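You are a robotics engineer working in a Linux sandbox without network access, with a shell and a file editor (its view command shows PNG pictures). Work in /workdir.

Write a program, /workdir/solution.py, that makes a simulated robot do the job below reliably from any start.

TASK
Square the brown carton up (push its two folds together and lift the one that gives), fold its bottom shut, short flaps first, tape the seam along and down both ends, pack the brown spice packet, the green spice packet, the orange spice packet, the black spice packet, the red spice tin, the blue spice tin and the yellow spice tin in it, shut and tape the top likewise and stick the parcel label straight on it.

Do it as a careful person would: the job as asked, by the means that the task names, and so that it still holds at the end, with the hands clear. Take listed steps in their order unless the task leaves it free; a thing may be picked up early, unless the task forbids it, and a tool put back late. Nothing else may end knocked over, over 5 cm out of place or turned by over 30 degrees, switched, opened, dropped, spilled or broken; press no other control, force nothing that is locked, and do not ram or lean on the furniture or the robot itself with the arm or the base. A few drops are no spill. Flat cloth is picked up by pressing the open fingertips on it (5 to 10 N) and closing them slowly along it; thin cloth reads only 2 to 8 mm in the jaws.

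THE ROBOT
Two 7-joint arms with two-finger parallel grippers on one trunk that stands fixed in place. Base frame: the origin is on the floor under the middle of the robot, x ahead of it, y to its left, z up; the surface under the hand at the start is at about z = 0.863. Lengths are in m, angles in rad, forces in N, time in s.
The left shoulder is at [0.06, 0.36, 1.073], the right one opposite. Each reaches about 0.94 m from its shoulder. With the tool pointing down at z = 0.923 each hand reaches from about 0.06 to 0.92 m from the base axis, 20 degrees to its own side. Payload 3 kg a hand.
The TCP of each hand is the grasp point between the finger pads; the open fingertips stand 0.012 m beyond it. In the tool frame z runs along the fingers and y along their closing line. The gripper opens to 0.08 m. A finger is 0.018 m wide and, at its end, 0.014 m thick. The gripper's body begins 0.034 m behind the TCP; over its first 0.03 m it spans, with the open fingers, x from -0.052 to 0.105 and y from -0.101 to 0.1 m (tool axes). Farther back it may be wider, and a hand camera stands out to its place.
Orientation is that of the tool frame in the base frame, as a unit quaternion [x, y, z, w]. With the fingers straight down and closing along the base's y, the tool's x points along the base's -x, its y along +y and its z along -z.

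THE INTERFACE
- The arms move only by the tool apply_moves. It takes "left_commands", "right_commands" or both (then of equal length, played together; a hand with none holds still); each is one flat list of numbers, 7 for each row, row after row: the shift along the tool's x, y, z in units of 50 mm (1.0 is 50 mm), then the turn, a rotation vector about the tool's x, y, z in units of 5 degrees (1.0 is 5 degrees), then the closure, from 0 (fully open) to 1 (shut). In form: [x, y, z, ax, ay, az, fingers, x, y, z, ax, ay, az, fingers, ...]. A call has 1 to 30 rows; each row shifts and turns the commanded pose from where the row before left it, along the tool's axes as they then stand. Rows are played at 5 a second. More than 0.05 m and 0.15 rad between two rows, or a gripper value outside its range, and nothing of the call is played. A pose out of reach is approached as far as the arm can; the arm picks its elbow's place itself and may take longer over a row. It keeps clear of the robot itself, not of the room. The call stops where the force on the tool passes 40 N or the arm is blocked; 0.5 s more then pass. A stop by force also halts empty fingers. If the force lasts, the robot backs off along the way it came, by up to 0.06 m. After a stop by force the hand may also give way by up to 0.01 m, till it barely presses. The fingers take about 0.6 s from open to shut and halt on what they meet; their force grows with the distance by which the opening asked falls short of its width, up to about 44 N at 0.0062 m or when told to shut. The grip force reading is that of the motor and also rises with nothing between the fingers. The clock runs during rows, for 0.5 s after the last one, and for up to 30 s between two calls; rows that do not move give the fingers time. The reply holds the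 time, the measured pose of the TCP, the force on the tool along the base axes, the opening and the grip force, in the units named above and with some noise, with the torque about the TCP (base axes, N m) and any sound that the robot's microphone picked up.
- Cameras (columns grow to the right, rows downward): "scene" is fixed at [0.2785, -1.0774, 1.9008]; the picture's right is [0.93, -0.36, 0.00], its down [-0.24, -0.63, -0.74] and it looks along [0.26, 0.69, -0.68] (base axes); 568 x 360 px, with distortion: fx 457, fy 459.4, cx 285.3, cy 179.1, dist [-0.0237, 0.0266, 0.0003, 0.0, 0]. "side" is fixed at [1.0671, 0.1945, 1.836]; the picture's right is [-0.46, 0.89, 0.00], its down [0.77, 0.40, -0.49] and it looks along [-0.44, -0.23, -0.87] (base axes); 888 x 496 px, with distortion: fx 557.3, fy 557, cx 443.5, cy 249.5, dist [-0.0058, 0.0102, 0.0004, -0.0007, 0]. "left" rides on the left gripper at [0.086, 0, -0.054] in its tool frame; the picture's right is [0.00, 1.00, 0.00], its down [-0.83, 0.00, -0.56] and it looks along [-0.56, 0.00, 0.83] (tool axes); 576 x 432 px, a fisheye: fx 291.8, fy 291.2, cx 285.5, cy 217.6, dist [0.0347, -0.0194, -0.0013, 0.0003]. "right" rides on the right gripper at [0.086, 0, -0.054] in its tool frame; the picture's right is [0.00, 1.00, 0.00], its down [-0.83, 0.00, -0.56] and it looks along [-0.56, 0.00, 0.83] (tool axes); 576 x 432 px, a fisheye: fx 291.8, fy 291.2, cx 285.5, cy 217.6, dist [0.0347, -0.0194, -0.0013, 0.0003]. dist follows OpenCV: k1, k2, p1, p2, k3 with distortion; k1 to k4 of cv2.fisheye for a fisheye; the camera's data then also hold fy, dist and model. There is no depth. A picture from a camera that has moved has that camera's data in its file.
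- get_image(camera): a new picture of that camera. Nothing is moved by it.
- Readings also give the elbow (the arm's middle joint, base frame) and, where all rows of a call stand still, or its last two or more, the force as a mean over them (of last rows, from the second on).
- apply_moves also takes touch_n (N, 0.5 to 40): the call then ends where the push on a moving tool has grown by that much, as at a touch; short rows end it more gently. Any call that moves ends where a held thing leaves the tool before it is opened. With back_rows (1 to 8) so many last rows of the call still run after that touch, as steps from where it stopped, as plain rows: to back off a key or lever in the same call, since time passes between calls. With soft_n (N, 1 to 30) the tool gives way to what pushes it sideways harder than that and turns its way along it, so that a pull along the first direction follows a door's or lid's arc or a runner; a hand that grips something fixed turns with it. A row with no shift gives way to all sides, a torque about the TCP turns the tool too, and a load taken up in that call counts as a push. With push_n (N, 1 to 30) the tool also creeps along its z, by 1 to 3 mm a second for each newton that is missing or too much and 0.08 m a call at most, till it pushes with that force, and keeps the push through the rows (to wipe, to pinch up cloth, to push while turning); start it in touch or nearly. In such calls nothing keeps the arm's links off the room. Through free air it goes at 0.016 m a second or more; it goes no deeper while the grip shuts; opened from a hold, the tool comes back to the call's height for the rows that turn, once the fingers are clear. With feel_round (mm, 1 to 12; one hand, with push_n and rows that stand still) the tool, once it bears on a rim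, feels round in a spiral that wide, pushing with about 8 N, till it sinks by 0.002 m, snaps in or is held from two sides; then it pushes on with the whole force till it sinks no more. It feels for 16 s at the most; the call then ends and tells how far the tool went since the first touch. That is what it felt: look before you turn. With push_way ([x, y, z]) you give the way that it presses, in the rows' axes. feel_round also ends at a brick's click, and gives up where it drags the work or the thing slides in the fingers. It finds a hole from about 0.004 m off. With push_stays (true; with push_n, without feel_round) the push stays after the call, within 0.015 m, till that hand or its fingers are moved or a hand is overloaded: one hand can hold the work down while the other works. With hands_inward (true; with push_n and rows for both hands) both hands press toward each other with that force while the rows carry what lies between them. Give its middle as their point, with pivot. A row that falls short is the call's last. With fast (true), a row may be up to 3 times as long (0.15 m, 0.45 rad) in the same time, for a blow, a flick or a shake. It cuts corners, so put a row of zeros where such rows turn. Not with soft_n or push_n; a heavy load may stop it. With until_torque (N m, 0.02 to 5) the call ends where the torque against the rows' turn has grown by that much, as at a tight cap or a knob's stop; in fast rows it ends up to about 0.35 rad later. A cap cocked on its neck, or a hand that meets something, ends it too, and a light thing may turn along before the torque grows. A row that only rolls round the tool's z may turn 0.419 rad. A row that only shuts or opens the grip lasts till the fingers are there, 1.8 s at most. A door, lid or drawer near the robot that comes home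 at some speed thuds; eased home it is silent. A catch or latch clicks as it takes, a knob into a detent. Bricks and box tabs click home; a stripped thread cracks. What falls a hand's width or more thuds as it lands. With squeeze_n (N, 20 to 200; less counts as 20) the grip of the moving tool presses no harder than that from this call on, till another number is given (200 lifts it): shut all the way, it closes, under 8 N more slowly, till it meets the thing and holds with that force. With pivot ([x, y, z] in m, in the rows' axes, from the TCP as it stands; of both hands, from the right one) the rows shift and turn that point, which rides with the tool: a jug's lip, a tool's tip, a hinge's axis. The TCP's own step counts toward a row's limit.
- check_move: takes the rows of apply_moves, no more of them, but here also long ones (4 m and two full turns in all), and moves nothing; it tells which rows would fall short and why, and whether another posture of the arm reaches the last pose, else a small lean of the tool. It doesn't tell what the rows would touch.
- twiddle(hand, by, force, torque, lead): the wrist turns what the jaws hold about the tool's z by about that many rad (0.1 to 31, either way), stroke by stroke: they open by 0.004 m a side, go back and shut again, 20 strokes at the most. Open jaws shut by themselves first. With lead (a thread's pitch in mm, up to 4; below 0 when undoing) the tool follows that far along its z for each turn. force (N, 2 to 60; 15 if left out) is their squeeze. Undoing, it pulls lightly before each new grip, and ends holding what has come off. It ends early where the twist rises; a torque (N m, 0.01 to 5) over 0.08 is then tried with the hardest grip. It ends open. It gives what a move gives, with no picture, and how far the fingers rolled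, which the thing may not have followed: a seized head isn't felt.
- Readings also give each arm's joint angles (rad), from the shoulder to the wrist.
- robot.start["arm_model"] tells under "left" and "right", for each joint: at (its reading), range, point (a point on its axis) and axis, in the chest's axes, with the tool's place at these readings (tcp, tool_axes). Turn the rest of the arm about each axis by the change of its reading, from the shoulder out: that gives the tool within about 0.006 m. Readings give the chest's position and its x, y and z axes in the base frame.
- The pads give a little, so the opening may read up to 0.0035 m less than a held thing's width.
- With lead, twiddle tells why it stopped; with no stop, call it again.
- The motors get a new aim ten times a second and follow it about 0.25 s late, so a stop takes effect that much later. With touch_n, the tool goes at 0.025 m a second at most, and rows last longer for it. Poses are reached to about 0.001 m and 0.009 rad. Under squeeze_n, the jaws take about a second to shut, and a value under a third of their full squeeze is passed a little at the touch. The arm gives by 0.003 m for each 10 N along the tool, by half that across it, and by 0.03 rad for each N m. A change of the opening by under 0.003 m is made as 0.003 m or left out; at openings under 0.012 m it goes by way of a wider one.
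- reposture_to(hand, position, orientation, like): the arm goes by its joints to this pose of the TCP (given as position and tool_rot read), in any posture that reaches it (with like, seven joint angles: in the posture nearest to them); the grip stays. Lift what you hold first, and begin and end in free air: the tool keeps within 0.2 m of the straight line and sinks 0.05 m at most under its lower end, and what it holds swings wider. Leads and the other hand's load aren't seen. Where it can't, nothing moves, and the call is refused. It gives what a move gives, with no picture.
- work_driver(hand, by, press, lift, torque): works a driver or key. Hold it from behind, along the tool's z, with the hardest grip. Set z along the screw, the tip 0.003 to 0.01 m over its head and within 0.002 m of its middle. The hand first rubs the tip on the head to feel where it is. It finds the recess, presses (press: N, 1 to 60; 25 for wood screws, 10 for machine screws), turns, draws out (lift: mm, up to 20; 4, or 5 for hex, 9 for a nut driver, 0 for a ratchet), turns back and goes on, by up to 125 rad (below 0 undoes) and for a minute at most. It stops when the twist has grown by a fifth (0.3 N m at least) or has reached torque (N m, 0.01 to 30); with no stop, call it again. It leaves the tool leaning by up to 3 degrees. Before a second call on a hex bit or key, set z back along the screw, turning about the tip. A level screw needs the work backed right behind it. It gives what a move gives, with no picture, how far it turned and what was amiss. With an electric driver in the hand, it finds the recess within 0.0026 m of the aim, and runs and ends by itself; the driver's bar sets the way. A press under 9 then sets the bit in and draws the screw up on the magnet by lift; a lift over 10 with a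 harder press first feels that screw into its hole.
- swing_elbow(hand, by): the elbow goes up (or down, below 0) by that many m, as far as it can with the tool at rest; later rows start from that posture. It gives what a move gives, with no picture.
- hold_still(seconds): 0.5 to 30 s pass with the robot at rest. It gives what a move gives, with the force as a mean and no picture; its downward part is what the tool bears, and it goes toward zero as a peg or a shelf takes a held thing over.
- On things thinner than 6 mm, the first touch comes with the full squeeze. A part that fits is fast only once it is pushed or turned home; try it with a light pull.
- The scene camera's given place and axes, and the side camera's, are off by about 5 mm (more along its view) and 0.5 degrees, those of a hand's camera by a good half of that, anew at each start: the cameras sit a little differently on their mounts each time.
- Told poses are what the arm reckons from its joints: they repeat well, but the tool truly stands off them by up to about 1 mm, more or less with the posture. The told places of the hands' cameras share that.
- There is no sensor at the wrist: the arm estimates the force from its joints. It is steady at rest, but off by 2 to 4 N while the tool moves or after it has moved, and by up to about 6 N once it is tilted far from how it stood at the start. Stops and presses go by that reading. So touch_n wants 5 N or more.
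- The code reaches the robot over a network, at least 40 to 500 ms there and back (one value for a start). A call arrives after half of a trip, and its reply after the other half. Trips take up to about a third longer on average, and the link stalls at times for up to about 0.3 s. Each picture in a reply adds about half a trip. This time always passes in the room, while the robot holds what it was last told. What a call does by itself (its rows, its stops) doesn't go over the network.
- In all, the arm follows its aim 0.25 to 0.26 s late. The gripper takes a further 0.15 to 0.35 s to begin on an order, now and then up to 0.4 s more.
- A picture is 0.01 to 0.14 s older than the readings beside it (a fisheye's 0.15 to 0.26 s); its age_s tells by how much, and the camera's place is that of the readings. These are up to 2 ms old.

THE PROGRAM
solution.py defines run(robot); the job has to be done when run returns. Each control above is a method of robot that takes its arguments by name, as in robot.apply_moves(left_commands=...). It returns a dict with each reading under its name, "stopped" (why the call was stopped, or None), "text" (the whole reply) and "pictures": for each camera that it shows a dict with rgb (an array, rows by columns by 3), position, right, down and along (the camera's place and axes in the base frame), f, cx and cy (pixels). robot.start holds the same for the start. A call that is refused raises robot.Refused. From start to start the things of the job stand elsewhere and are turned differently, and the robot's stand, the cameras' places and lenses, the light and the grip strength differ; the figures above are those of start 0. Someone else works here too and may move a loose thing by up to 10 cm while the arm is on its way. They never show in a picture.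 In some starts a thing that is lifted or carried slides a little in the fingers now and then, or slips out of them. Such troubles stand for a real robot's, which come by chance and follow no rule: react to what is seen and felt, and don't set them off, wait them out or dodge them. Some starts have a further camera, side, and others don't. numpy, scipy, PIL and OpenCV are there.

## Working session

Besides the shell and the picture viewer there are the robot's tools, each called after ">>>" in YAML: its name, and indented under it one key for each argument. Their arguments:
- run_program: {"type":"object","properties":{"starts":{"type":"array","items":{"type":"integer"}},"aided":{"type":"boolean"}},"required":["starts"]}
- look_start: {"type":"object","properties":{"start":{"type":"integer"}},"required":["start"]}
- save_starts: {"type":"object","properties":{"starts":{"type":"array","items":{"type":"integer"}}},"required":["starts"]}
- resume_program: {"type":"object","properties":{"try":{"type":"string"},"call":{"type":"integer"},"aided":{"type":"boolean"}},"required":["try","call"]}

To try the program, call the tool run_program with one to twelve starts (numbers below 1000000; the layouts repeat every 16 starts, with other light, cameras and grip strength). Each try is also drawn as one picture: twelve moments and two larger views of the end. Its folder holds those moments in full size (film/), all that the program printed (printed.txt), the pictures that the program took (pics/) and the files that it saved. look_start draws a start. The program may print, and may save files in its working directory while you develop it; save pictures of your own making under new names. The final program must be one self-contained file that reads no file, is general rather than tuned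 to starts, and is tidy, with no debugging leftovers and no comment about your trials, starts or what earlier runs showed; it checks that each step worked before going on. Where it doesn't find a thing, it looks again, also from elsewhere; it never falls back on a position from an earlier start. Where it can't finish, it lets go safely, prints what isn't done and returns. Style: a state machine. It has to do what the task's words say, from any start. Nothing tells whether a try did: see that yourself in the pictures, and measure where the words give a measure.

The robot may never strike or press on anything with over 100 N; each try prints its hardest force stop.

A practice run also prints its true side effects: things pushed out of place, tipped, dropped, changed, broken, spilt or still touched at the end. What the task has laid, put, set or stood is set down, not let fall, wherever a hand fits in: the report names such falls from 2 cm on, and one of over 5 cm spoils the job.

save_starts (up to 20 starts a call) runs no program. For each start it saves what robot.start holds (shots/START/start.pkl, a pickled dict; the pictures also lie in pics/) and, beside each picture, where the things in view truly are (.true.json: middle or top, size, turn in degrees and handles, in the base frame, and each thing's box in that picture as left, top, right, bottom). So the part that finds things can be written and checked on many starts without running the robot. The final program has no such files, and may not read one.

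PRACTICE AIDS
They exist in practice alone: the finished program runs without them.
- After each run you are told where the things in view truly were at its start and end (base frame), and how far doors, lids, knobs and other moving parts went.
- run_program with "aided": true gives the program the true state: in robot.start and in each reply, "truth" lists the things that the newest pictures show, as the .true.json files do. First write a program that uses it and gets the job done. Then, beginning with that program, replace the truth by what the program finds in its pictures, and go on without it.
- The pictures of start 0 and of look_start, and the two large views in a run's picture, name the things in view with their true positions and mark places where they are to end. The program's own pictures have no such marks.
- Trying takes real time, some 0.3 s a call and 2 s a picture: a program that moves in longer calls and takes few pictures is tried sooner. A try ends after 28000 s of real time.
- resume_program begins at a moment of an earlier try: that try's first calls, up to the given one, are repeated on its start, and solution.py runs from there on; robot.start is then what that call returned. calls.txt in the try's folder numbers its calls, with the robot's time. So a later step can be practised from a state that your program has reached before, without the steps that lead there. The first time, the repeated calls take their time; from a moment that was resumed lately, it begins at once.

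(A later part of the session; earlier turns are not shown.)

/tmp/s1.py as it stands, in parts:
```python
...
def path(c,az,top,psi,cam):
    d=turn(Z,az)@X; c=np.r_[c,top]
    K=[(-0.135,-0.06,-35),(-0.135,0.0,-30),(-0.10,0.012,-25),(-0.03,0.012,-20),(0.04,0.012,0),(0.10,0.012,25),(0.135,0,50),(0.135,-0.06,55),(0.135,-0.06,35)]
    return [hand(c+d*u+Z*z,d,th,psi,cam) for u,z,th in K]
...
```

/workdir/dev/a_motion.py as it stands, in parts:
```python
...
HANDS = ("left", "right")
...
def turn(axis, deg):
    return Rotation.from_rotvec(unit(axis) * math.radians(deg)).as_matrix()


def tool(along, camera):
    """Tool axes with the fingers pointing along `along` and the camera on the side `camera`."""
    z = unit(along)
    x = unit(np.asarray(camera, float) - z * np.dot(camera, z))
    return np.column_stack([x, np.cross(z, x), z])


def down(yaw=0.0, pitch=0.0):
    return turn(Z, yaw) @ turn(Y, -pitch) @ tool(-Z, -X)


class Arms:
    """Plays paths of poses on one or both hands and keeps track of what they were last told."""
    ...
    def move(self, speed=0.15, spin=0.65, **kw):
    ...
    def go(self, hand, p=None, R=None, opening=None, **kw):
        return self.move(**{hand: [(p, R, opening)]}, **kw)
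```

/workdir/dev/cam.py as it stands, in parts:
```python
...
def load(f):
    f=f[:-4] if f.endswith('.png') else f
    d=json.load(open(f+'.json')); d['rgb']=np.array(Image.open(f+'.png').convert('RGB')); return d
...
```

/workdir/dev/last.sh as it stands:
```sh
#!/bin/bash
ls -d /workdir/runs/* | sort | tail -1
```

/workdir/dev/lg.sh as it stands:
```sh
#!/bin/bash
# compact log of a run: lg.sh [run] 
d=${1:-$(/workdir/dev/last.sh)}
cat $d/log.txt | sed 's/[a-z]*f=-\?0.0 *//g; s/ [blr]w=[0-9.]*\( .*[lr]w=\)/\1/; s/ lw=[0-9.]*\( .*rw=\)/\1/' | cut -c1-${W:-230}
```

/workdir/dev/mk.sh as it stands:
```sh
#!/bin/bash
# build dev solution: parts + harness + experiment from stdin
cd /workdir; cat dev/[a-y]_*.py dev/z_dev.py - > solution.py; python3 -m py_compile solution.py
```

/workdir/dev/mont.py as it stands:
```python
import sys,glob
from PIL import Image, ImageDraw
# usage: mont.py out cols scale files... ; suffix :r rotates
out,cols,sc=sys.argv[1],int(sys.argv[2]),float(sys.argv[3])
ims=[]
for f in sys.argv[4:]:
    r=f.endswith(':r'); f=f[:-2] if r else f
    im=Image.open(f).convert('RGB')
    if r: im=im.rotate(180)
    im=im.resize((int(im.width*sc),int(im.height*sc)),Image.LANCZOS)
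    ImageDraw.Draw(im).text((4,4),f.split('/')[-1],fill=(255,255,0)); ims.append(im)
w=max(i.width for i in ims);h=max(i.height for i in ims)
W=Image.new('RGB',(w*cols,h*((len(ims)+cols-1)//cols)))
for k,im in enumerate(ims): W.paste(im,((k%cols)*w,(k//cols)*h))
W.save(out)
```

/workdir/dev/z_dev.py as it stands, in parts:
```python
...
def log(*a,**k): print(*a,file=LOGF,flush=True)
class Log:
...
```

```bash
cd /workdir
cat > dev/b_job.py <<'E'

TABLE = 0.863
SIDE = {"left": 1, "right": -1}
HALF_L, HALF_W, FLAP = 0.122, 0.0875, 0.085


def sind(a):
    return math.sin(math.radians(a))


def cosd(a):
    return math.cos(math.radians(a))


class Box:
    """The standing carton: its middle, the direction d of its seam, and the height of its upper long creases."""

    def __init__(self, centre, azimuth, height):
        self.centre, self.azimuth, self.height = np.array([*centre[:2], TABLE]), azimuth, height
        self.d = turn(Z, azimuth) @ X
        self.s = np.cross(self.d, Z)

    def at(self, along, across, up):
        return self.centre + along * self.d + across * self.s + (self.height + up) * Z


GRIP = np.array([0.03, 0.0, -0.002])
ROLLER = np.array([0.2355, -0.032, 0.0])
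GUN_TOOL = tool(-Z, -X)


class Job:
    def __init__(self, robot):
        self.robot = robot
        self.arms = Arms(robot)

    def both(self, path, **kw):
        return self.arms.move(**{h: path(h, SIDE[h]) for h in HANDS}, **kw)

    def pinch_pose(self, box, k, up):
        return box.at(k * HALF_L, 0, FLAP - 0.004 + up), tool(-Z, k * box.s)

    def turn_box(self, box, goal):
        self.both(lambda h, k: [(*self.pinch_pose(box, k, 0.035), 0.06), self.pinch_pose(box, k, -0.015)])
        self.both(lambda h, k: [(None, None, 0.0)] * 3)
        ways = [Box(box.centre + (goal.centre - box.centre) * t, box.azimuth + (goal.azimuth - box.azimuth) * t, box.height) for t in np.linspace(0, 1, 8)]
        self.both(lambda h, k: [self.pinch_pose(b, k, -0.007) for b in ways] + [self.pinch_pose(goal, k, -0.0155)], speed=0.08, spin=0.5)
        self.both(lambda h, k: [(None, None, 0.06)] * 2 + [(*self.pinch_pose(goal, k, 0.03), 0.08)])

    def short_pose(self, box, k, inside, up):
        return box.at(k * (HALF_L + 0.052 - inside), 0, up + 0.009), tool(-Z, k * box.s)

    def fold_short(self, box):
        self.both(lambda h, k: [(*self.short_pose(box, k, -0.025, 0.1), 0.08), self.short_pose(box, k, -0.025, 0.048)])
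        self.both(lambda h, k: [self.short_pose(box, k, 0.027, 0.048), self.short_pose(box, k, 0.027, -0.036)], speed=0.06)
        self.robot.hold_still(seconds=5)
        self.robot.get_image(camera="scene")
        self.both(lambda h, k: [self.short_pose(box, k, 0.027, 0.04), self.short_pose(box, k, 0.0, 0.11)], speed=0.08)

    def long_pose(self, box, k, inside, up):
        R = tool(-Z * cosd(25) - k * box.s * sind(25), k * box.s)
        return box.at(0, k * (HALF_W - inside), up) - R @ [-0.009, 0, 0.012], R

    def fold_long(self, box):
        self.both(lambda h, k: [(box.at(k * 0.1, k * 0.14, 0.12), None, 0.05), self.long_pose(box, k, -0.04, 0.08), self.long_pose(box, k, -0.02, 0.055)])
        self.both(lambda h, k: [self.long_pose(box, k, 0.052 * sind(g) - 0.002 * cosd(g), 0.052 * cosd(g) + 0.002 * sind(g)) for g in (0, 20, 40, 55, 70, 80, 90)], speed=0.05)
        self.robot.hold_still(seconds=5)
        self.robot.get_image(camera="scene")
        self.both(lambda h, k: [self.long_pose(box, k, 0.04, 0.03), self.long_pose(box, k, -0.02, 0.07), self.long_pose(box, k, -0.05, 0.1)], speed=0.08)

    def hold_pose(self, box, up):
        R = tool(-Z * cosd(20) - box.d * sind(20), box.d)
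        return box.at(0.075, 0, up) - R @ [0.009, 0, 0.012], R

    def hold_flaps(self, box):
        self.arms.move(left=[(*self.hold_pose(box, 0.1), 0.06)])
        self.arms.move(left=[self.hold_pose(box, 0.05), (*self.hold_pose(box, 0.035), 0.045), (*self.hold_pose(box, 0.02), 0.035), self.hold_pose(box, -0.004)], speed=0.05)

    def gun_pose(self, box, along, up, lean, across=0.0):
        ex, ey = -Z * cosd(lean) - box.d * sind(lean), -box.d * cosd(lean) + Z * sind(lean)
        G = np.column_stack([ex, ey, np.cross(ex, ey)])
        return box.at(along, across, up) + G @ (GRIP - ROLLER), G @ GUN_TOOL
E
python3 - <<'E'
import json,glob
for f in sorted(glob.glob('shots/12/pics/*.true.json')):
    d=json.load(open(f))
    for t in (d if isinstance(d,list) else d.get('things',d)):
        if 'gun' in t['name']: print(t)
E
dev/mk.sh <<'E'
def run(robot):
    r=Log(robot); j=Job(r); a=j.arms
    J=lambda: log(a.last['left_joint angles'],a.last['right_joint angles'])
    b0=Box((0.5,-0.03),90,0.187); b=Box((0.51,0.02),160,0.187)
    j.both(lambda h,k:[(None,None,0.06)]*2+[(a.aim[h][0]+0.03*Z+0.02*X,None),(b0.at(k*0.16,0,0.125),tool(-Z,X))])
    j.both(lambda h,k:[(None,tool(-Z,X if k>0 else -Y)),(None,tool(-Z,k*X))])
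    j.turn_box(b0,b); J(); r.get_image(camera='scene')
    j.fold_short(b); J(); r.get_image(camera='scene')
    j.fold_long(b); J(); r.get_image(camera='scene')
    a.go('right',[0.5,-0.25,1.15],down(0),0.08)
    j.hold_flaps(b); J(); r.get_image(camera='scene'); r.get_image(camera='left'); r.get_image(camera='right')
    for t in r.now:
        log({k:v for k,v in t.items() if k not in('box','moves','shut_open','size')}) if 'spice' not in t['name'] else 0
E
```

```text
(no output)
```

>>> resume_program:
  try: "runs/012_start12"
  call: 74
  aided: true

```text
start 12: the program ran to its end; ended at 192 s after 25 calls; force stops 0; side effects: parcel back bottom is still touched; parcel front bottom is still touched; picture: runs/018_start12/film.png
truly, at the start (base frame, m): brown carton middle [0.602, 0.064, 0.865], turned -101.0 degrees; spice packet middle [0.744, 0.444, 0.882], turned 120.0 degrees; brown carton inside top [0.558, 0.072, 0.951], turned -101.0 degrees; spice packet middle [0.47, 0.273, 0.882], turned -100.0 degrees; spice packet middle [0.468, 0.425, 0.882], turned 10.0 degrees; spice packet middle [0.712, 0.275, 0.882], turned -146.0 degrees; spice tin middle [0.392, 0.135, 0.882], turned -170.0 degrees; spice tin middle [0.362, 0.234, 0.882], turned -122.0 degrees; spice tin middle [0.604, 0.298, 0.882], turned -111.0 degrees; parcel label middle [0.671, -0.505, 0.938], turned -93.0 degrees; brown carton back top flap middle [0.663, -0.12, 0.875], turned to 0.0 degrees (shut 90.0, open 0.0); brown carton back wall middle [0.571, -0.103, 0.875], turned to 178.0 degrees (shut 90.0, open 0.0); brown carton right top flap middle [0.653, -0.154, 0.868], turned to -0.0 degrees (shut 90.0, open 0.0); brown carton front top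 flap middle [0.694, 0.047, 0.865], turned to 0.0 degrees (shut 90.0, open 0.0); brown carton back bottom flap middle [0.479, -0.086, 0.875], turned to 0.0 degrees (shut 90.0, open 0.0); brown carton left top flap middle [0.697, 0.082, 0.872], turned to 0.0 degrees (shut 90.0, open 0.0)
truly, at the end (base frame, m): brown carton middle [0.468, -0.057, 0.999], turned -20.0 degrees; spice packet middle [0.744, 0.444, 0.882], turned 120.0 degrees; brown carton inside top [0.497, 0.025, 1.044], turned -20.0 degrees; spice packet middle [0.47, 0.273, 0.882], turned -100.0 degrees; spice packet middle [0.468, 0.425, 0.882], turned 10.0 degrees; spice packet middle [0.712, 0.275, 0.882], turned -146.0 degrees; spice tin middle [0.381, 0.14, 0.882], turned -167.0 degrees; spice tin middle [0.362, 0.234, 0.882], turned -122.0 degrees; spice tin middle [0.604, 0.298, 0.882], turned -111.0 degrees; parcel label middle [0.671, -0.505, 0.938], turned -93.0 degrees; brown carton left bottom flap middle [0.426, 0.049, 1.043], turned to 94.2 degrees (shut 90.0, open 0.0); brown carton front bottom flap middle [0.482, -0.016, 1.05], turned to 90.4 degrees (shut 90.0, open 0.0); brown carton back bottom flap middle [0.518, 0.064, 1.05], turned to 90.3 degrees (shut 90.0, open 0.0); brown carton left wall middle [0.386, 0.066, 0.999], turned to 87.7 degrees (shut 90.0, open 0.0); brown carton back wall middle [0.533, 0.104, 0.999], turned to 92.3 degrees (shut 90.0, open 0.0); brown carton right bottom flap middle [0.575, -0.001, 1.045], turned to 91.2 degrees (shut 90.0, open 0.0)
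truly, parts that move: brown carton back top flap turns from 90 (shut) to 0 (open) degrees: 0 at the start, 0 to 0 on the way, 0 at the end; brown carton back wall turns from 90 (shut) to 0 (open) degrees: 178 at the start, 90.8 to 178 on the way, 92.3 at the end; brown carton right top flap turns from 90 (shut) to 0 (open) degrees: -0 at the start, -0 to -0 on the way, -0 at the end; brown carton front top flap turns from 90 (shut) to 0 (open) degrees: 0 at the start, 0 to 0 on the way, 0 at the end; brown carton back bottom flap turns from 90 (shut) to 0 (open) degrees: 0 at the start, 0 to 90.4 on the way, 90.3 at the end; brown carton left top flap turns from 90 (shut) to 0 (open) degrees: 0 at the start, 0 to 0.9 on the way, 0.9 at the end; brown carton right bottom flap turns from 90 (shut) to 0 (open) degrees: -0.5 at the start, -0.5 to 153 on the way, 91.2 at the end; brown carton left bottom flap turns from 90 (shut) to 0 (open) degrees: 1 at the start, 0.3 to 157.8 on the way, 94.2 at the end
```

```bash
cd /workdir; W=260 dev/lg.sh | grep -v 'img scene';  d=$(dev/last.sh); python3 dev/mont.py v/a.png 3 1 $(ls $d/pics/*scene.png | tail -6)
```

```text
#1  t141 L(0.5000,0.1303,1.1736) F(-0.2,-1.7,-1.1) o0.0605 R(0.5002,-0.1884,1.1748) F(-1.0,1.2,-0.6) o0.0602 C(0.414,-0.030,0.999) y-90 t90 bbf=0.1 fbf=1.0 lbf=0.3 rbf=-0.3 rw=89.6  
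#2  t147 L(0.5004,0.1303,1.1738) F(-0.1,-1.9,-1.3) o0.0605 R(0.5004,-0.1886,1.1748) F(-1.9,1.6,0.5) o0.0602 C(0.414,-0.030,0.999) y-90 t90 bbf=0.1 fbf=1.0 lbf=0.3 rbf=-0.3 rw=89.6  
#3  t148 L(0.5001,0.0918,1.1150) F(-1.2,-0.7,-1.4) o0.0605 R(0.4997,-0.1510,1.1161) F(-1.3,1.1,0.1) o0.0602 C(0.414,-0.030,0.999) y-90 t90 bbf=0.1 fbf=1.0 lbf=0.3 rbf=-0.3 rw=89.6  
#4  t150 L(0.5004,0.0921,1.1149) F(-1.1,-0.4,-1.5) o0.0032 R(0.5005,-0.1508,1.1158) F(-0.6,1.0,0.6) o0.0032 C(0.414,-0.029,0.999) y-90 t90 bbf=0.1 fbf=1.0 lbf=0.3 rw=89.7  
#5  t154 L(0.3958,0.0618,1.1151) F(-0.7,-1.8,-2.4) o0.0032 R(0.6247,-0.0200,1.1164) F(-1.4,2.0,-0.8) o0.0032 C(0.480,-0.061,1.000) y-19 t90 bbf=0.1 fbf=1.0 lbf=0.4 rw=89.2  
#6  t156 L(0.3958,0.0627,1.1604) F(-0.9,-1.1,-1.6) o0.0794 R(0.6244,-0.0206,1.1609) F(-2.1,2.9,-1.8) o0.0801 C(0.480,-0.060,0.999) y-19 t90 bbf=0.1 fbf=1.0 lbf=0.4 rw=89.1  
[0.101, -0.412, 0.534, 2.203, 0.213, 1.309, -1.382] [0.213, 0.344, 0.41, 1.407, -0.141, 1.419, -0.604]
#8  t158 L(0.3235,0.0888,1.1065) F(-1.0,-1.3,-1.0) o0.0794 R(0.6970,-0.0459,1.1074) F(0.0,1.0,-1.5) o0.0801 C(0.480,-0.060,0.999) y-19 t90 lbf=0.4 rw=89.1  
#9  t161 L(0.3735,0.0694,1.0259) F(2.5,-2.5,3.0) o0.0801 R(0.6467,-0.0271,1.0266) F(-3.3,0.9,5.6) o0.0801 C(0.481,-0.061,0.999) y-19 t90 lbf=156.8 rbf=152.7 rw=88.8  
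#10 hold_still t166 L(0.3733,0.0694,1.0246) F(2.0,-2.7,2.2) o0.0801 R(0.6469,-0.0271,1.0264) F(-3.2,0.6,5.2) o0.0801 C(0.481,-0.061,0.999) y-19 t90 lbf=157.8 rbf=153.0 rw=88.8  
#12  t169 L(0.3469,0.0806,1.1682) F(-0.7,-1.2,-2.9) o0.0794 R(0.6736,-0.0379,1.1685) F(0.8,1.3,-1.5) o0.0801 C(0.470,-0.057,0.999) y-19 t90 bbf=0.1 fbf=1.0 lbf=100.8 rbf=101.2 rw=87.7  
[0.164, -0.581, 0.489, 2.313, 0.267, 1.365, -1.398] [0.227, 0.49, 0.374, 1.166, -0.178, 1.513, -0.658]
#14  t172 L(0.5510,0.1333,1.1112) F(-0.4,-2.1,-1.5) o0.0497 R(0.4689,-0.0922,1.1118) F(-1.5,-0.9,-0.6) o0.0500 C(0.470,-0.057,0.999) y-19 t90 bbf=0.1 fbf=1.0 lbf=100.8 rbf=101.2 rw=87.7  
#15  t175 L(0.5286,0.0687,1.0664) F(0.9,4.8,15.4) o0.0497 R(0.4942,-0.0264,1.0660) F(-1.5,-6.5,12.1) o0.0500 C(0.468,-0.056,0.999) y-20 t90 bbf=90.4 fbf=90.4 lbf=97.9 rbf=97.4 rw=87.7  
#16 hold_still t180 L(0.5286,0.0687,1.0664) F(0.9,5.0,15.6) o0.0497 R(0.4942,-0.0264,1.0660) F(-1.7,-6.6,12.1) o0.0500 C(0.468,-0.056,0.999) y-20 t90 bbf=90.4 fbf=90.4 lbf=97.9 rbf=97.4 rw=87.7  
#18  t183 L(0.5618,0.1618,1.1558) F(-2.5,-2.4,-1.8) o0.0497 R(0.4591,-0.1203,1.1568) F(-1.0,-1.9,-2.9) o0.0500 C(0.468,-0.057,0.999) y-20 t90 bbf=52.2 fbf=52.2 lbf=94.2 rbf=91.2 rw=87.8  
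[0.028, -0.049, 0.199, 1.934, 0.456, 1.342, -1.82] [0.157, -0.483, 0.258, 2.414, 0.541, 0.951, -1.086]
#20  t186 R(0.5006,-0.2480,1.1500) F(-0.6,2.4,-1.4) o0.0801 C(0.468,-0.057,0.999) y-20 t90 bbf=52.2 fbf=52.2 lbf=94.2 rbf=91.2 rw=87.8  
#21  t189 L(0.4431,0.0440,1.1633) F(-1.0,-1.2,-0.3) o0.0595 C(0.468,-0.057,0.999) y-20 t90 bbf=52.2 fbf=52.2 lbf=94.2 rbf=91.2 rw=87.8  
#22  t192 L(0.4432,0.0430,1.0660) F(-1.9,-1.0,12.5) o0.0339 C(0.468,-0.057,0.999) y-20 t90 bbf=90.3 fbf=90.4 lbf=94.2 ltf=0.9 lw=87.7 rbf=91.2  
[-0.182, -0.44, 0.888, 2.492, 0.368, 0.623, 0.099] [-0.25, -0.368, 0.438, 2.217, 0.159, 1.26, 0.112]
#24 img left C(0.468,-0.057,0.999) y-20 t90 bbf=90.3 fbf=90.4 lbf=94.2 lw=87.7 rbf=91.2
#25 img right C(0.468,-0.057,0.999) y-20 t90 bbf=90.3 fbf=90.4 lbf=94.2 lw=87.7 rbf=91.2
{'name': 'brown carton', 'centre': [0.468, -0.057, 0.999], 'yaw': -20.0, 'tilt': 90, 'foot_top_z': [0.949, 1.05]}
{'name': 'brown carton inside', 'top': [0.497, 0.025, 1.044], 'yaw': -20.0}
{'name': 'parcel label', 'centre': [0.671, -0.505, 0.938], 'yaw': -93.0, 'tilt': 0, 'foot_top_z': [0.937, 0.939]}
{'name': 'brown carton left bottom flap', 'centre': [0.426, 0.049, 1.043], 'handles': [[0.468, 0.062, 1.041]], 'axis': [0.38, 0.93, 0.0], 'pivot': [0.386, 0.066, 1.046], 'now': 94.2}
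{'name': 'brown carton front bottom flap', 'centre': [0.482, -0.016, 1.05], 'handles': [[0.458, 0.03, 1.05]], 'axis': [-0.94, 0.34, 0.0], 'pivot': [0.468, -0.057, 1.05], 'now': 90.4}
{'name': 'brown carton back bottom flap', 'centre': [0.518, 0.064, 1.05], 'handles': [[0.543, 0.018, 1.05]], 'axis': [0.94, -0.34, 0.0], 'pivot': [0.533, 0.104, 1.05], 'now': 90.3}
{'name': 'brown carton left wall', 'centre': [0.386, 0.066, 0.999], 'axis': [0.0, 0.0, 1.0], 'pivot': [0.419, 0.144, 0.999], 'now': 87.7}
{'name': 'brown carton back wall', 'centre': [0.533, 0.104, 0.999], 'axis': [0.0, 0.0, 1.0], 'pivot': [0.645, 0.062, 0.999], 'now': 92.3}
{'name': 'brown carton right bottom flap', 'centre': [0.575, -0.001, 1.045], 'handles': [[0.532, -0.014, 1.045]], 'axis': [-0.38, -0.93, 0.0], 'pivot': [0.615, -0.018, 1.046], 'now': 91.2}
```

View /workdir/v/a.png

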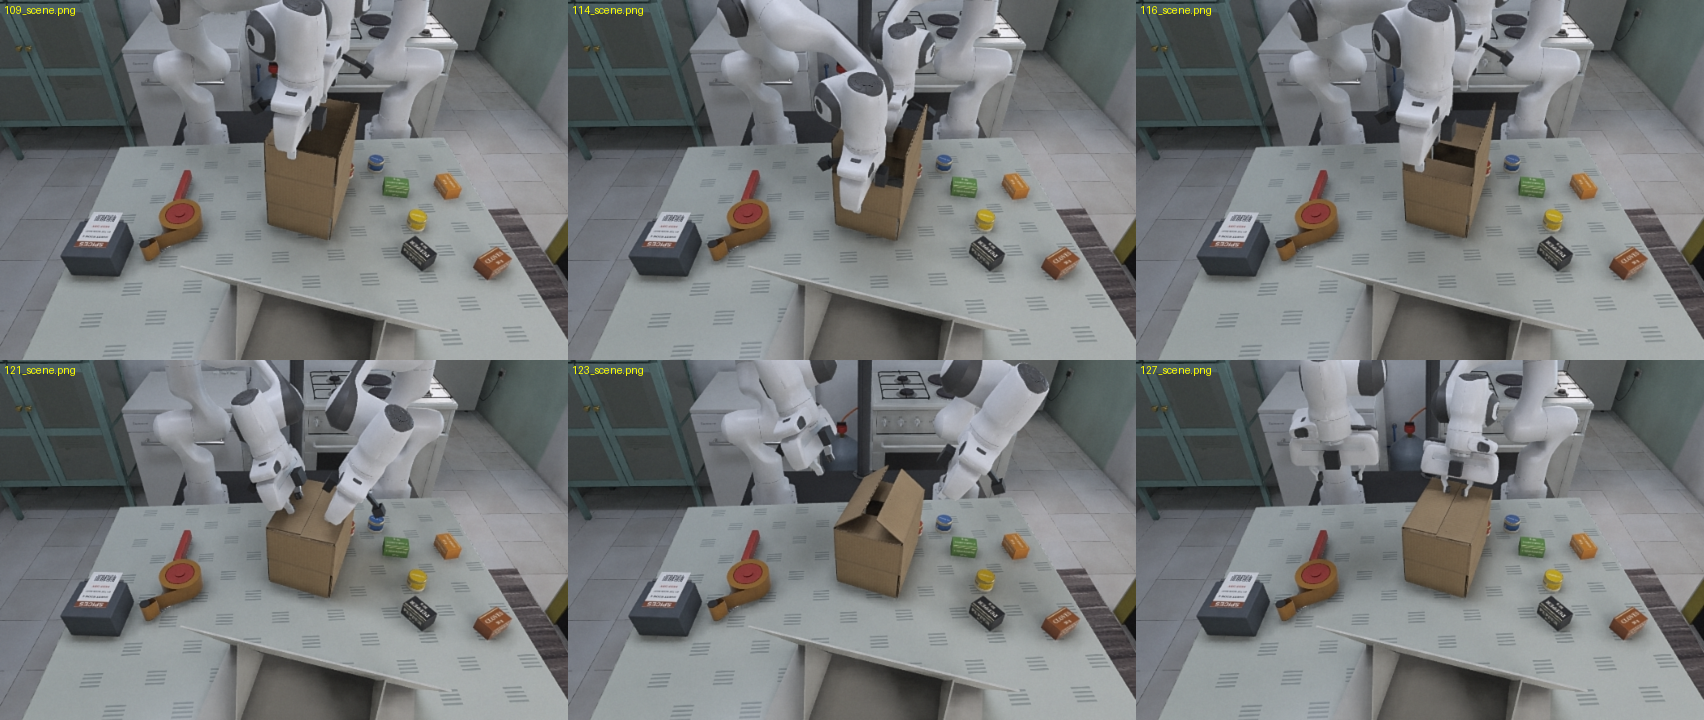

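```bash
cd /workdir; ls; tail -2 runs/018_start12/calls.txt
```

```text
__pycache__
dev
pics
runs
shots
solution.py
start0
v
98 192.2 s get_image
99 192.3 s get_image
```

```bash
cd /workdir; cat dev/a_motion.py dev/b_job.py dev/z_dev.py dev/mk.sh dev/last.sh dev/lg.sh
```

```text
import math
import numpy as np
import cv2
from scipy.spatial.transform import Rotation

X, Y, Z = np.eye(3)
HANDS = ("left", "right")


def unit(v):
    v = np.asarray(v, float)
    return v / np.linalg.norm(v)


def turn(axis, deg):
    return Rotation.from_rotvec(unit(axis) * math.radians(deg)).as_matrix()


def tool(along, camera):
    """Tool axes with the fingers pointing along `along` and the camera on the side `camera`."""
    z = unit(along)
    x = unit(np.asarray(camera, float) - z * np.dot(camera, z))
    return np.column_stack([x, np.cross(z, x), z])


def down(yaw=0.0, pitch=0.0):
    return turn(Z, yaw) @ turn(Y, -pitch) @ tool(-Z, -X)


class Arms:
    """Plays paths of poses on one or both hands and keeps track of what they were last told."""

    def __init__(self, robot):
        self.robot = robot
        self.last = robot.start
        self.grip = {h: float(np.clip(1 - self.last[h + "_opening"] / 0.08, 0, 1)) for h in HANDS}
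        self.aim = {h: self.pose(h) for h in HANDS}

    def pose(self, hand):
        return np.array(self.last[hand + "_position"], float), Rotation.from_quat(self.last[hand + "_tool_rot"]).as_matrix()

    def force(self, hand):
        return np.array(self.last[hand + "_ft_force"], float)

    def opening(self, hand):
        return self.last[hand + "_opening"]

    def rows(self, paths, speed, spin):
        rows = {h: [] for h in paths}
        for k in range(len(next(iter(paths.values())))):
            legs = {}
            for h, path in paths.items():
                p, R = self.aim[h]
                q, Q = path[k][:2]
                q, Q = (p if q is None else np.asarray(q, float)), (R if Q is None else Q)
                if len(path[k]) > 2 and path[k][2] is not None:
                    self.grip[h] = float(np.clip(1 - path[k][2] / 0.08, 0, 1))
                legs[h] = (R, q - p, Rotation.from_matrix(R.T @ Q).as_rotvec())
                self.aim[h] = (q, Q)
            n = max(1, *(math.ceil(max(np.linalg.norm(d) / speed, np.linalg.norm(w) / spin) * 5 - 1e-6) for _, d, w in legs.values()))
            for h, (R, d, w) in legs.items():
                step = Rotation.from_rotvec(w / n).as_matrix()
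                for _ in range(n):
                    rows[h].append([*(R.T @ d / n / 0.05), *(np.degrees(w / n) / 5), self.grip[h]])
                    R = R @ step
        return rows

    def move(self, speed=0.15, spin=0.65, **kw):
        paths = {h: kw.pop(h) for h in HANDS if h in kw}
        rows = self.rows(paths, speed, spin)
        n = len(next(iter(rows.values())))
        for i in range(0, n, 30):
            self.last = self.robot.apply_moves(**{h + "_commands": [float(x) for r in rows[h][i:i + 30] for x in r] for h in rows}, **kw)
            if self.last["stopped"]:
                break
        for h in rows:
            if self.last["stopped"] or "push_n" in kw or np.linalg.norm(self.pose(h)[0] - self.aim[h][0]) > 0.015:
                self.aim[h] = self.pose(h)
        return self.last

    def go(self, hand, p=None, R=None, opening=None, **kw):
        return self.move(**{hand: [(p, R, opening)]}, **kw)

TABLE = 0.863
SIDE = {"left": 1, "right": -1}
HALF_L, HALF_W, FLAP = 0.122, 0.0875, 0.085


def sind(a):
    return math.sin(math.radians(a))


def cosd(a):
    return math.cos(math.radians(a))


class Box:
    """The standing carton: its middle, the direction d of its seam, and the height of its upper long creases."""

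    def __init__(self, centre, azimuth, height):
        self.centre, self.azimuth, self.height = np.array([*centre[:2], TABLE]), azimuth, height
        self.d = turn(Z, azimuth) @ X
        self.s = np.cross(self.d, Z)

    def at(self, along, across, up):
        return self.centre + along * self.d + across * self.s + (self.height + up) * Z


GRIP = np.array([0.03, 0.0, -0.002])
ROLLER = np.array([0.2355, -0.032, 0.0])
GUN_TOOL = tool(-Z, -X)


class Job:
    def __init__(self, robot):
        self.robot = robot
        self.arms = Arms(robot)

    def both(self, path, **kw):
        return self.arms.move(**{h: path(h, SIDE[h]) for h in HANDS}, **kw)

    def pinch_pose(self, box, k, up):
        return box.at(k * HALF_L, 0, FLAP - 0.004 + up), tool(-Z, k * box.s)

    def turn_box(self, box, goal):
        self.both(lambda h, k: [(*self.pinch_pose(box, k, 0.035), 0.06), self.pinch_pose(box, k, -0.015)])
        self.both(lambda h, k: [(None, None, 0.0)] * 3)
        ways = [Box(box.centre + (goal.centre - box.centre) * t, box.azimuth + (goal.azimuth - box.azimuth) * t, box.height) for t in np.linspace(0, 1, 8)]
        self.both(lambda h, k: [self.pinch_pose(b, k, -0.007) for b in ways] + [self.pinch_pose(goal, k, -0.0155)], speed=0.08, spin=0.5)
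        self.both(lambda h, k: [(None, None, 0.06)] * 2 + [(*self.pinch_pose(goal, k, 0.03), 0.08)])

    def short_pose(self, box, k, inside, up):
        return box.at(k * (HALF_L + 0.052 - inside), 0, up + 0.009), tool(-Z, k * box.s)

    def fold_short(self, box):
        self.both(lambda h, k: [(*self.short_pose(box, k, -0.025, 0.1), 0.08), self.short_pose(box, k, -0.025, 0.048)])
        self.both(lambda h, k: [self.short_pose(box, k, 0.027, 0.048), self.short_pose(box, k, 0.027, -0.036)], speed=0.06)
        self.robot.hold_still(seconds=5)
        self.robot.get_image(camera="scene")
        self.both(lambda h, k: [self.short_pose(box, k, 0.027, 0.04), self.short_pose(box, k, 0.0, 0.11)], speed=0.08)

    def long_pose(self, box, k, inside, up):
        R = tool(-Z * cosd(25) - k * box.s * sind(25), k * box.s)
        return box.at(0, k * (HALF_W - inside), up) - R @ [-0.009, 0, 0.012], R

    def fold_long(self, box):
        self.both(lambda h, k: [(box.at(k * 0.1, k * 0.14, 0.12), None, 0.05), self.long_pose(box, k, -0.04, 0.08), self.long_pose(box, k, -0.02, 0.055)])
        self.both(lambda h, k: [self.long_pose(box, k, 0.052 * sind(g) - 0.002 * cosd(g), 0.052 * cosd(g) + 0.002 * sind(g)) for g in (0, 20, 40, 55, 70, 80, 90)], speed=0.05)
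        self.robot.hold_still(seconds=5)
        self.robot.get_image(camera="scene")
        self.both(lambda h, k: [self.long_pose(box, k, 0.04, 0.03), self.long_pose(box, k, -0.02, 0.07), self.long_pose(box, k, -0.05, 0.1)], speed=0.08)

    def hold_pose(self, box, up):
        R = tool(-Z * cosd(20) - box.d * sind(20), box.d)
        return box.at(0.075, 0, up) - R @ [0.009, 0, 0.012], R

    def hold_flaps(self, box):
        self.arms.move(left=[(*self.hold_pose(box, 0.1), 0.06)])
        self.arms.move(left=[self.hold_pose(box, 0.05), (*self.hold_pose(box, 0.035), 0.045), (*self.hold_pose(box, 0.02), 0.035), self.hold_pose(box, -0.004)], speed=0.05)

    def gun_pose(self, box, along, up, lean, across=0.0):
        ex, ey = -Z * cosd(lean) - box.d * sind(lean), -box.d * cosd(lean) + Z * sind(lean)
        G = np.column_stack([ex, ey, np.cross(ex, ey)])
        return box.at(along, across, up) + G @ (GRIP - ROLLER), G @ GUN_TOOL

# ---------------- dev harness ----------------
import pickle, json, time, os
STD=('t:','stops so far','left_','right_','chest','left joints allow','right joints allow')
def f3(v,n=3): return '('+','.join('%.*f'%(n,x) for x in v)+')'
LOGF=open('log.txt','w')
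def log(*a,**k): print(*a,file=LOGF,flush=True)
class Log:
    def __init__(s,robot):
        s._r=robot; s.start=robot.start; s.Refused=robot.Refused; s.n=0; s.truth={}; s.take(robot.start); s.quiet=False
    def take(s,r):
        s.now=r.get('truth',[]) or []
        for t in s.now: s.truth[t['name']]=t
    def brief(s):
        o=[]
        for t in s.now:
            n=t['name'].replace('brown carton','').strip()
            if 'now' in t: o.append('%s=%.1f'%(''.join(w[0] for w in n.split()),t['now']))
            elif n=='': o.append('C%s y%.0f t%.0f'%(f3(t['centre']),t['yaw'],t['tilt']))
        return ' '.join(sorted(o))
    def __getattr__(s,name):
        fn=getattr(s._r,name)
        def call(**kw):
            s.n+=1
            try: r=fn(**kw)
            except s._r.Refused as e:
                log('#%d %s REFUSED %s'%(s.n,name,e)); raise
            if 'truth' in r: s.take(r)
            extra=[l for l in r['text'].split('\n') if not l.startswith(STD) and l!='taken' and l!=r.get('stopped')]
            if name=='get_image':
                if not s.quiet: log('#%d img %s %s'%(s.n,kw['camera'],s.brief()))
                return r
            hs=[h for h in HANDS if h+'_commands' in kw or kw.get('hand')==h] or list(HANDS)
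            o='#%d %s t%.0f'%(s.n,'' if name=='apply_moves' else name,r.get('t',0))
            if 'left_position' in r:
                for h in hs: o+=' %s%s F%s o%.4f'%(h[0].upper(),f3(r[h+'_position'],4),f3(r[h+'_ft_force'],1),r[h+'_opening'])
            if not s.quiet or r.get('stopped'): log(o,s.brief(),'STOP:'+str(r['stopped'])[:110] if r.get('stopped') else '',' | '.join(extra)[:400],flush=True)
            return r
        return call
#!/bin/bash
# build dev solution: parts + harness + experiment from stdin
cd /workdir; cat dev/[a-y]_*.py dev/z_dev.py - > solution.py; python3 -m py_compile solution.py
#!/bin/bash
ls -d /workdir/runs/* | sort | tail -1
#!/bin/bash
# compact log of a run: lg.sh [run] 
d=${1:-$(/workdir/dev/last.sh)}
cat $d/log.txt | sed 's/[a-z]*f=-\?0.0 *//g; s/ [blr]w=[0-9.]*\( .*[lr]w=\)/\1/; s/ lw=[0-9.]*\( .*rw=\)/\1/' | cut -c1-${W:-230}
```

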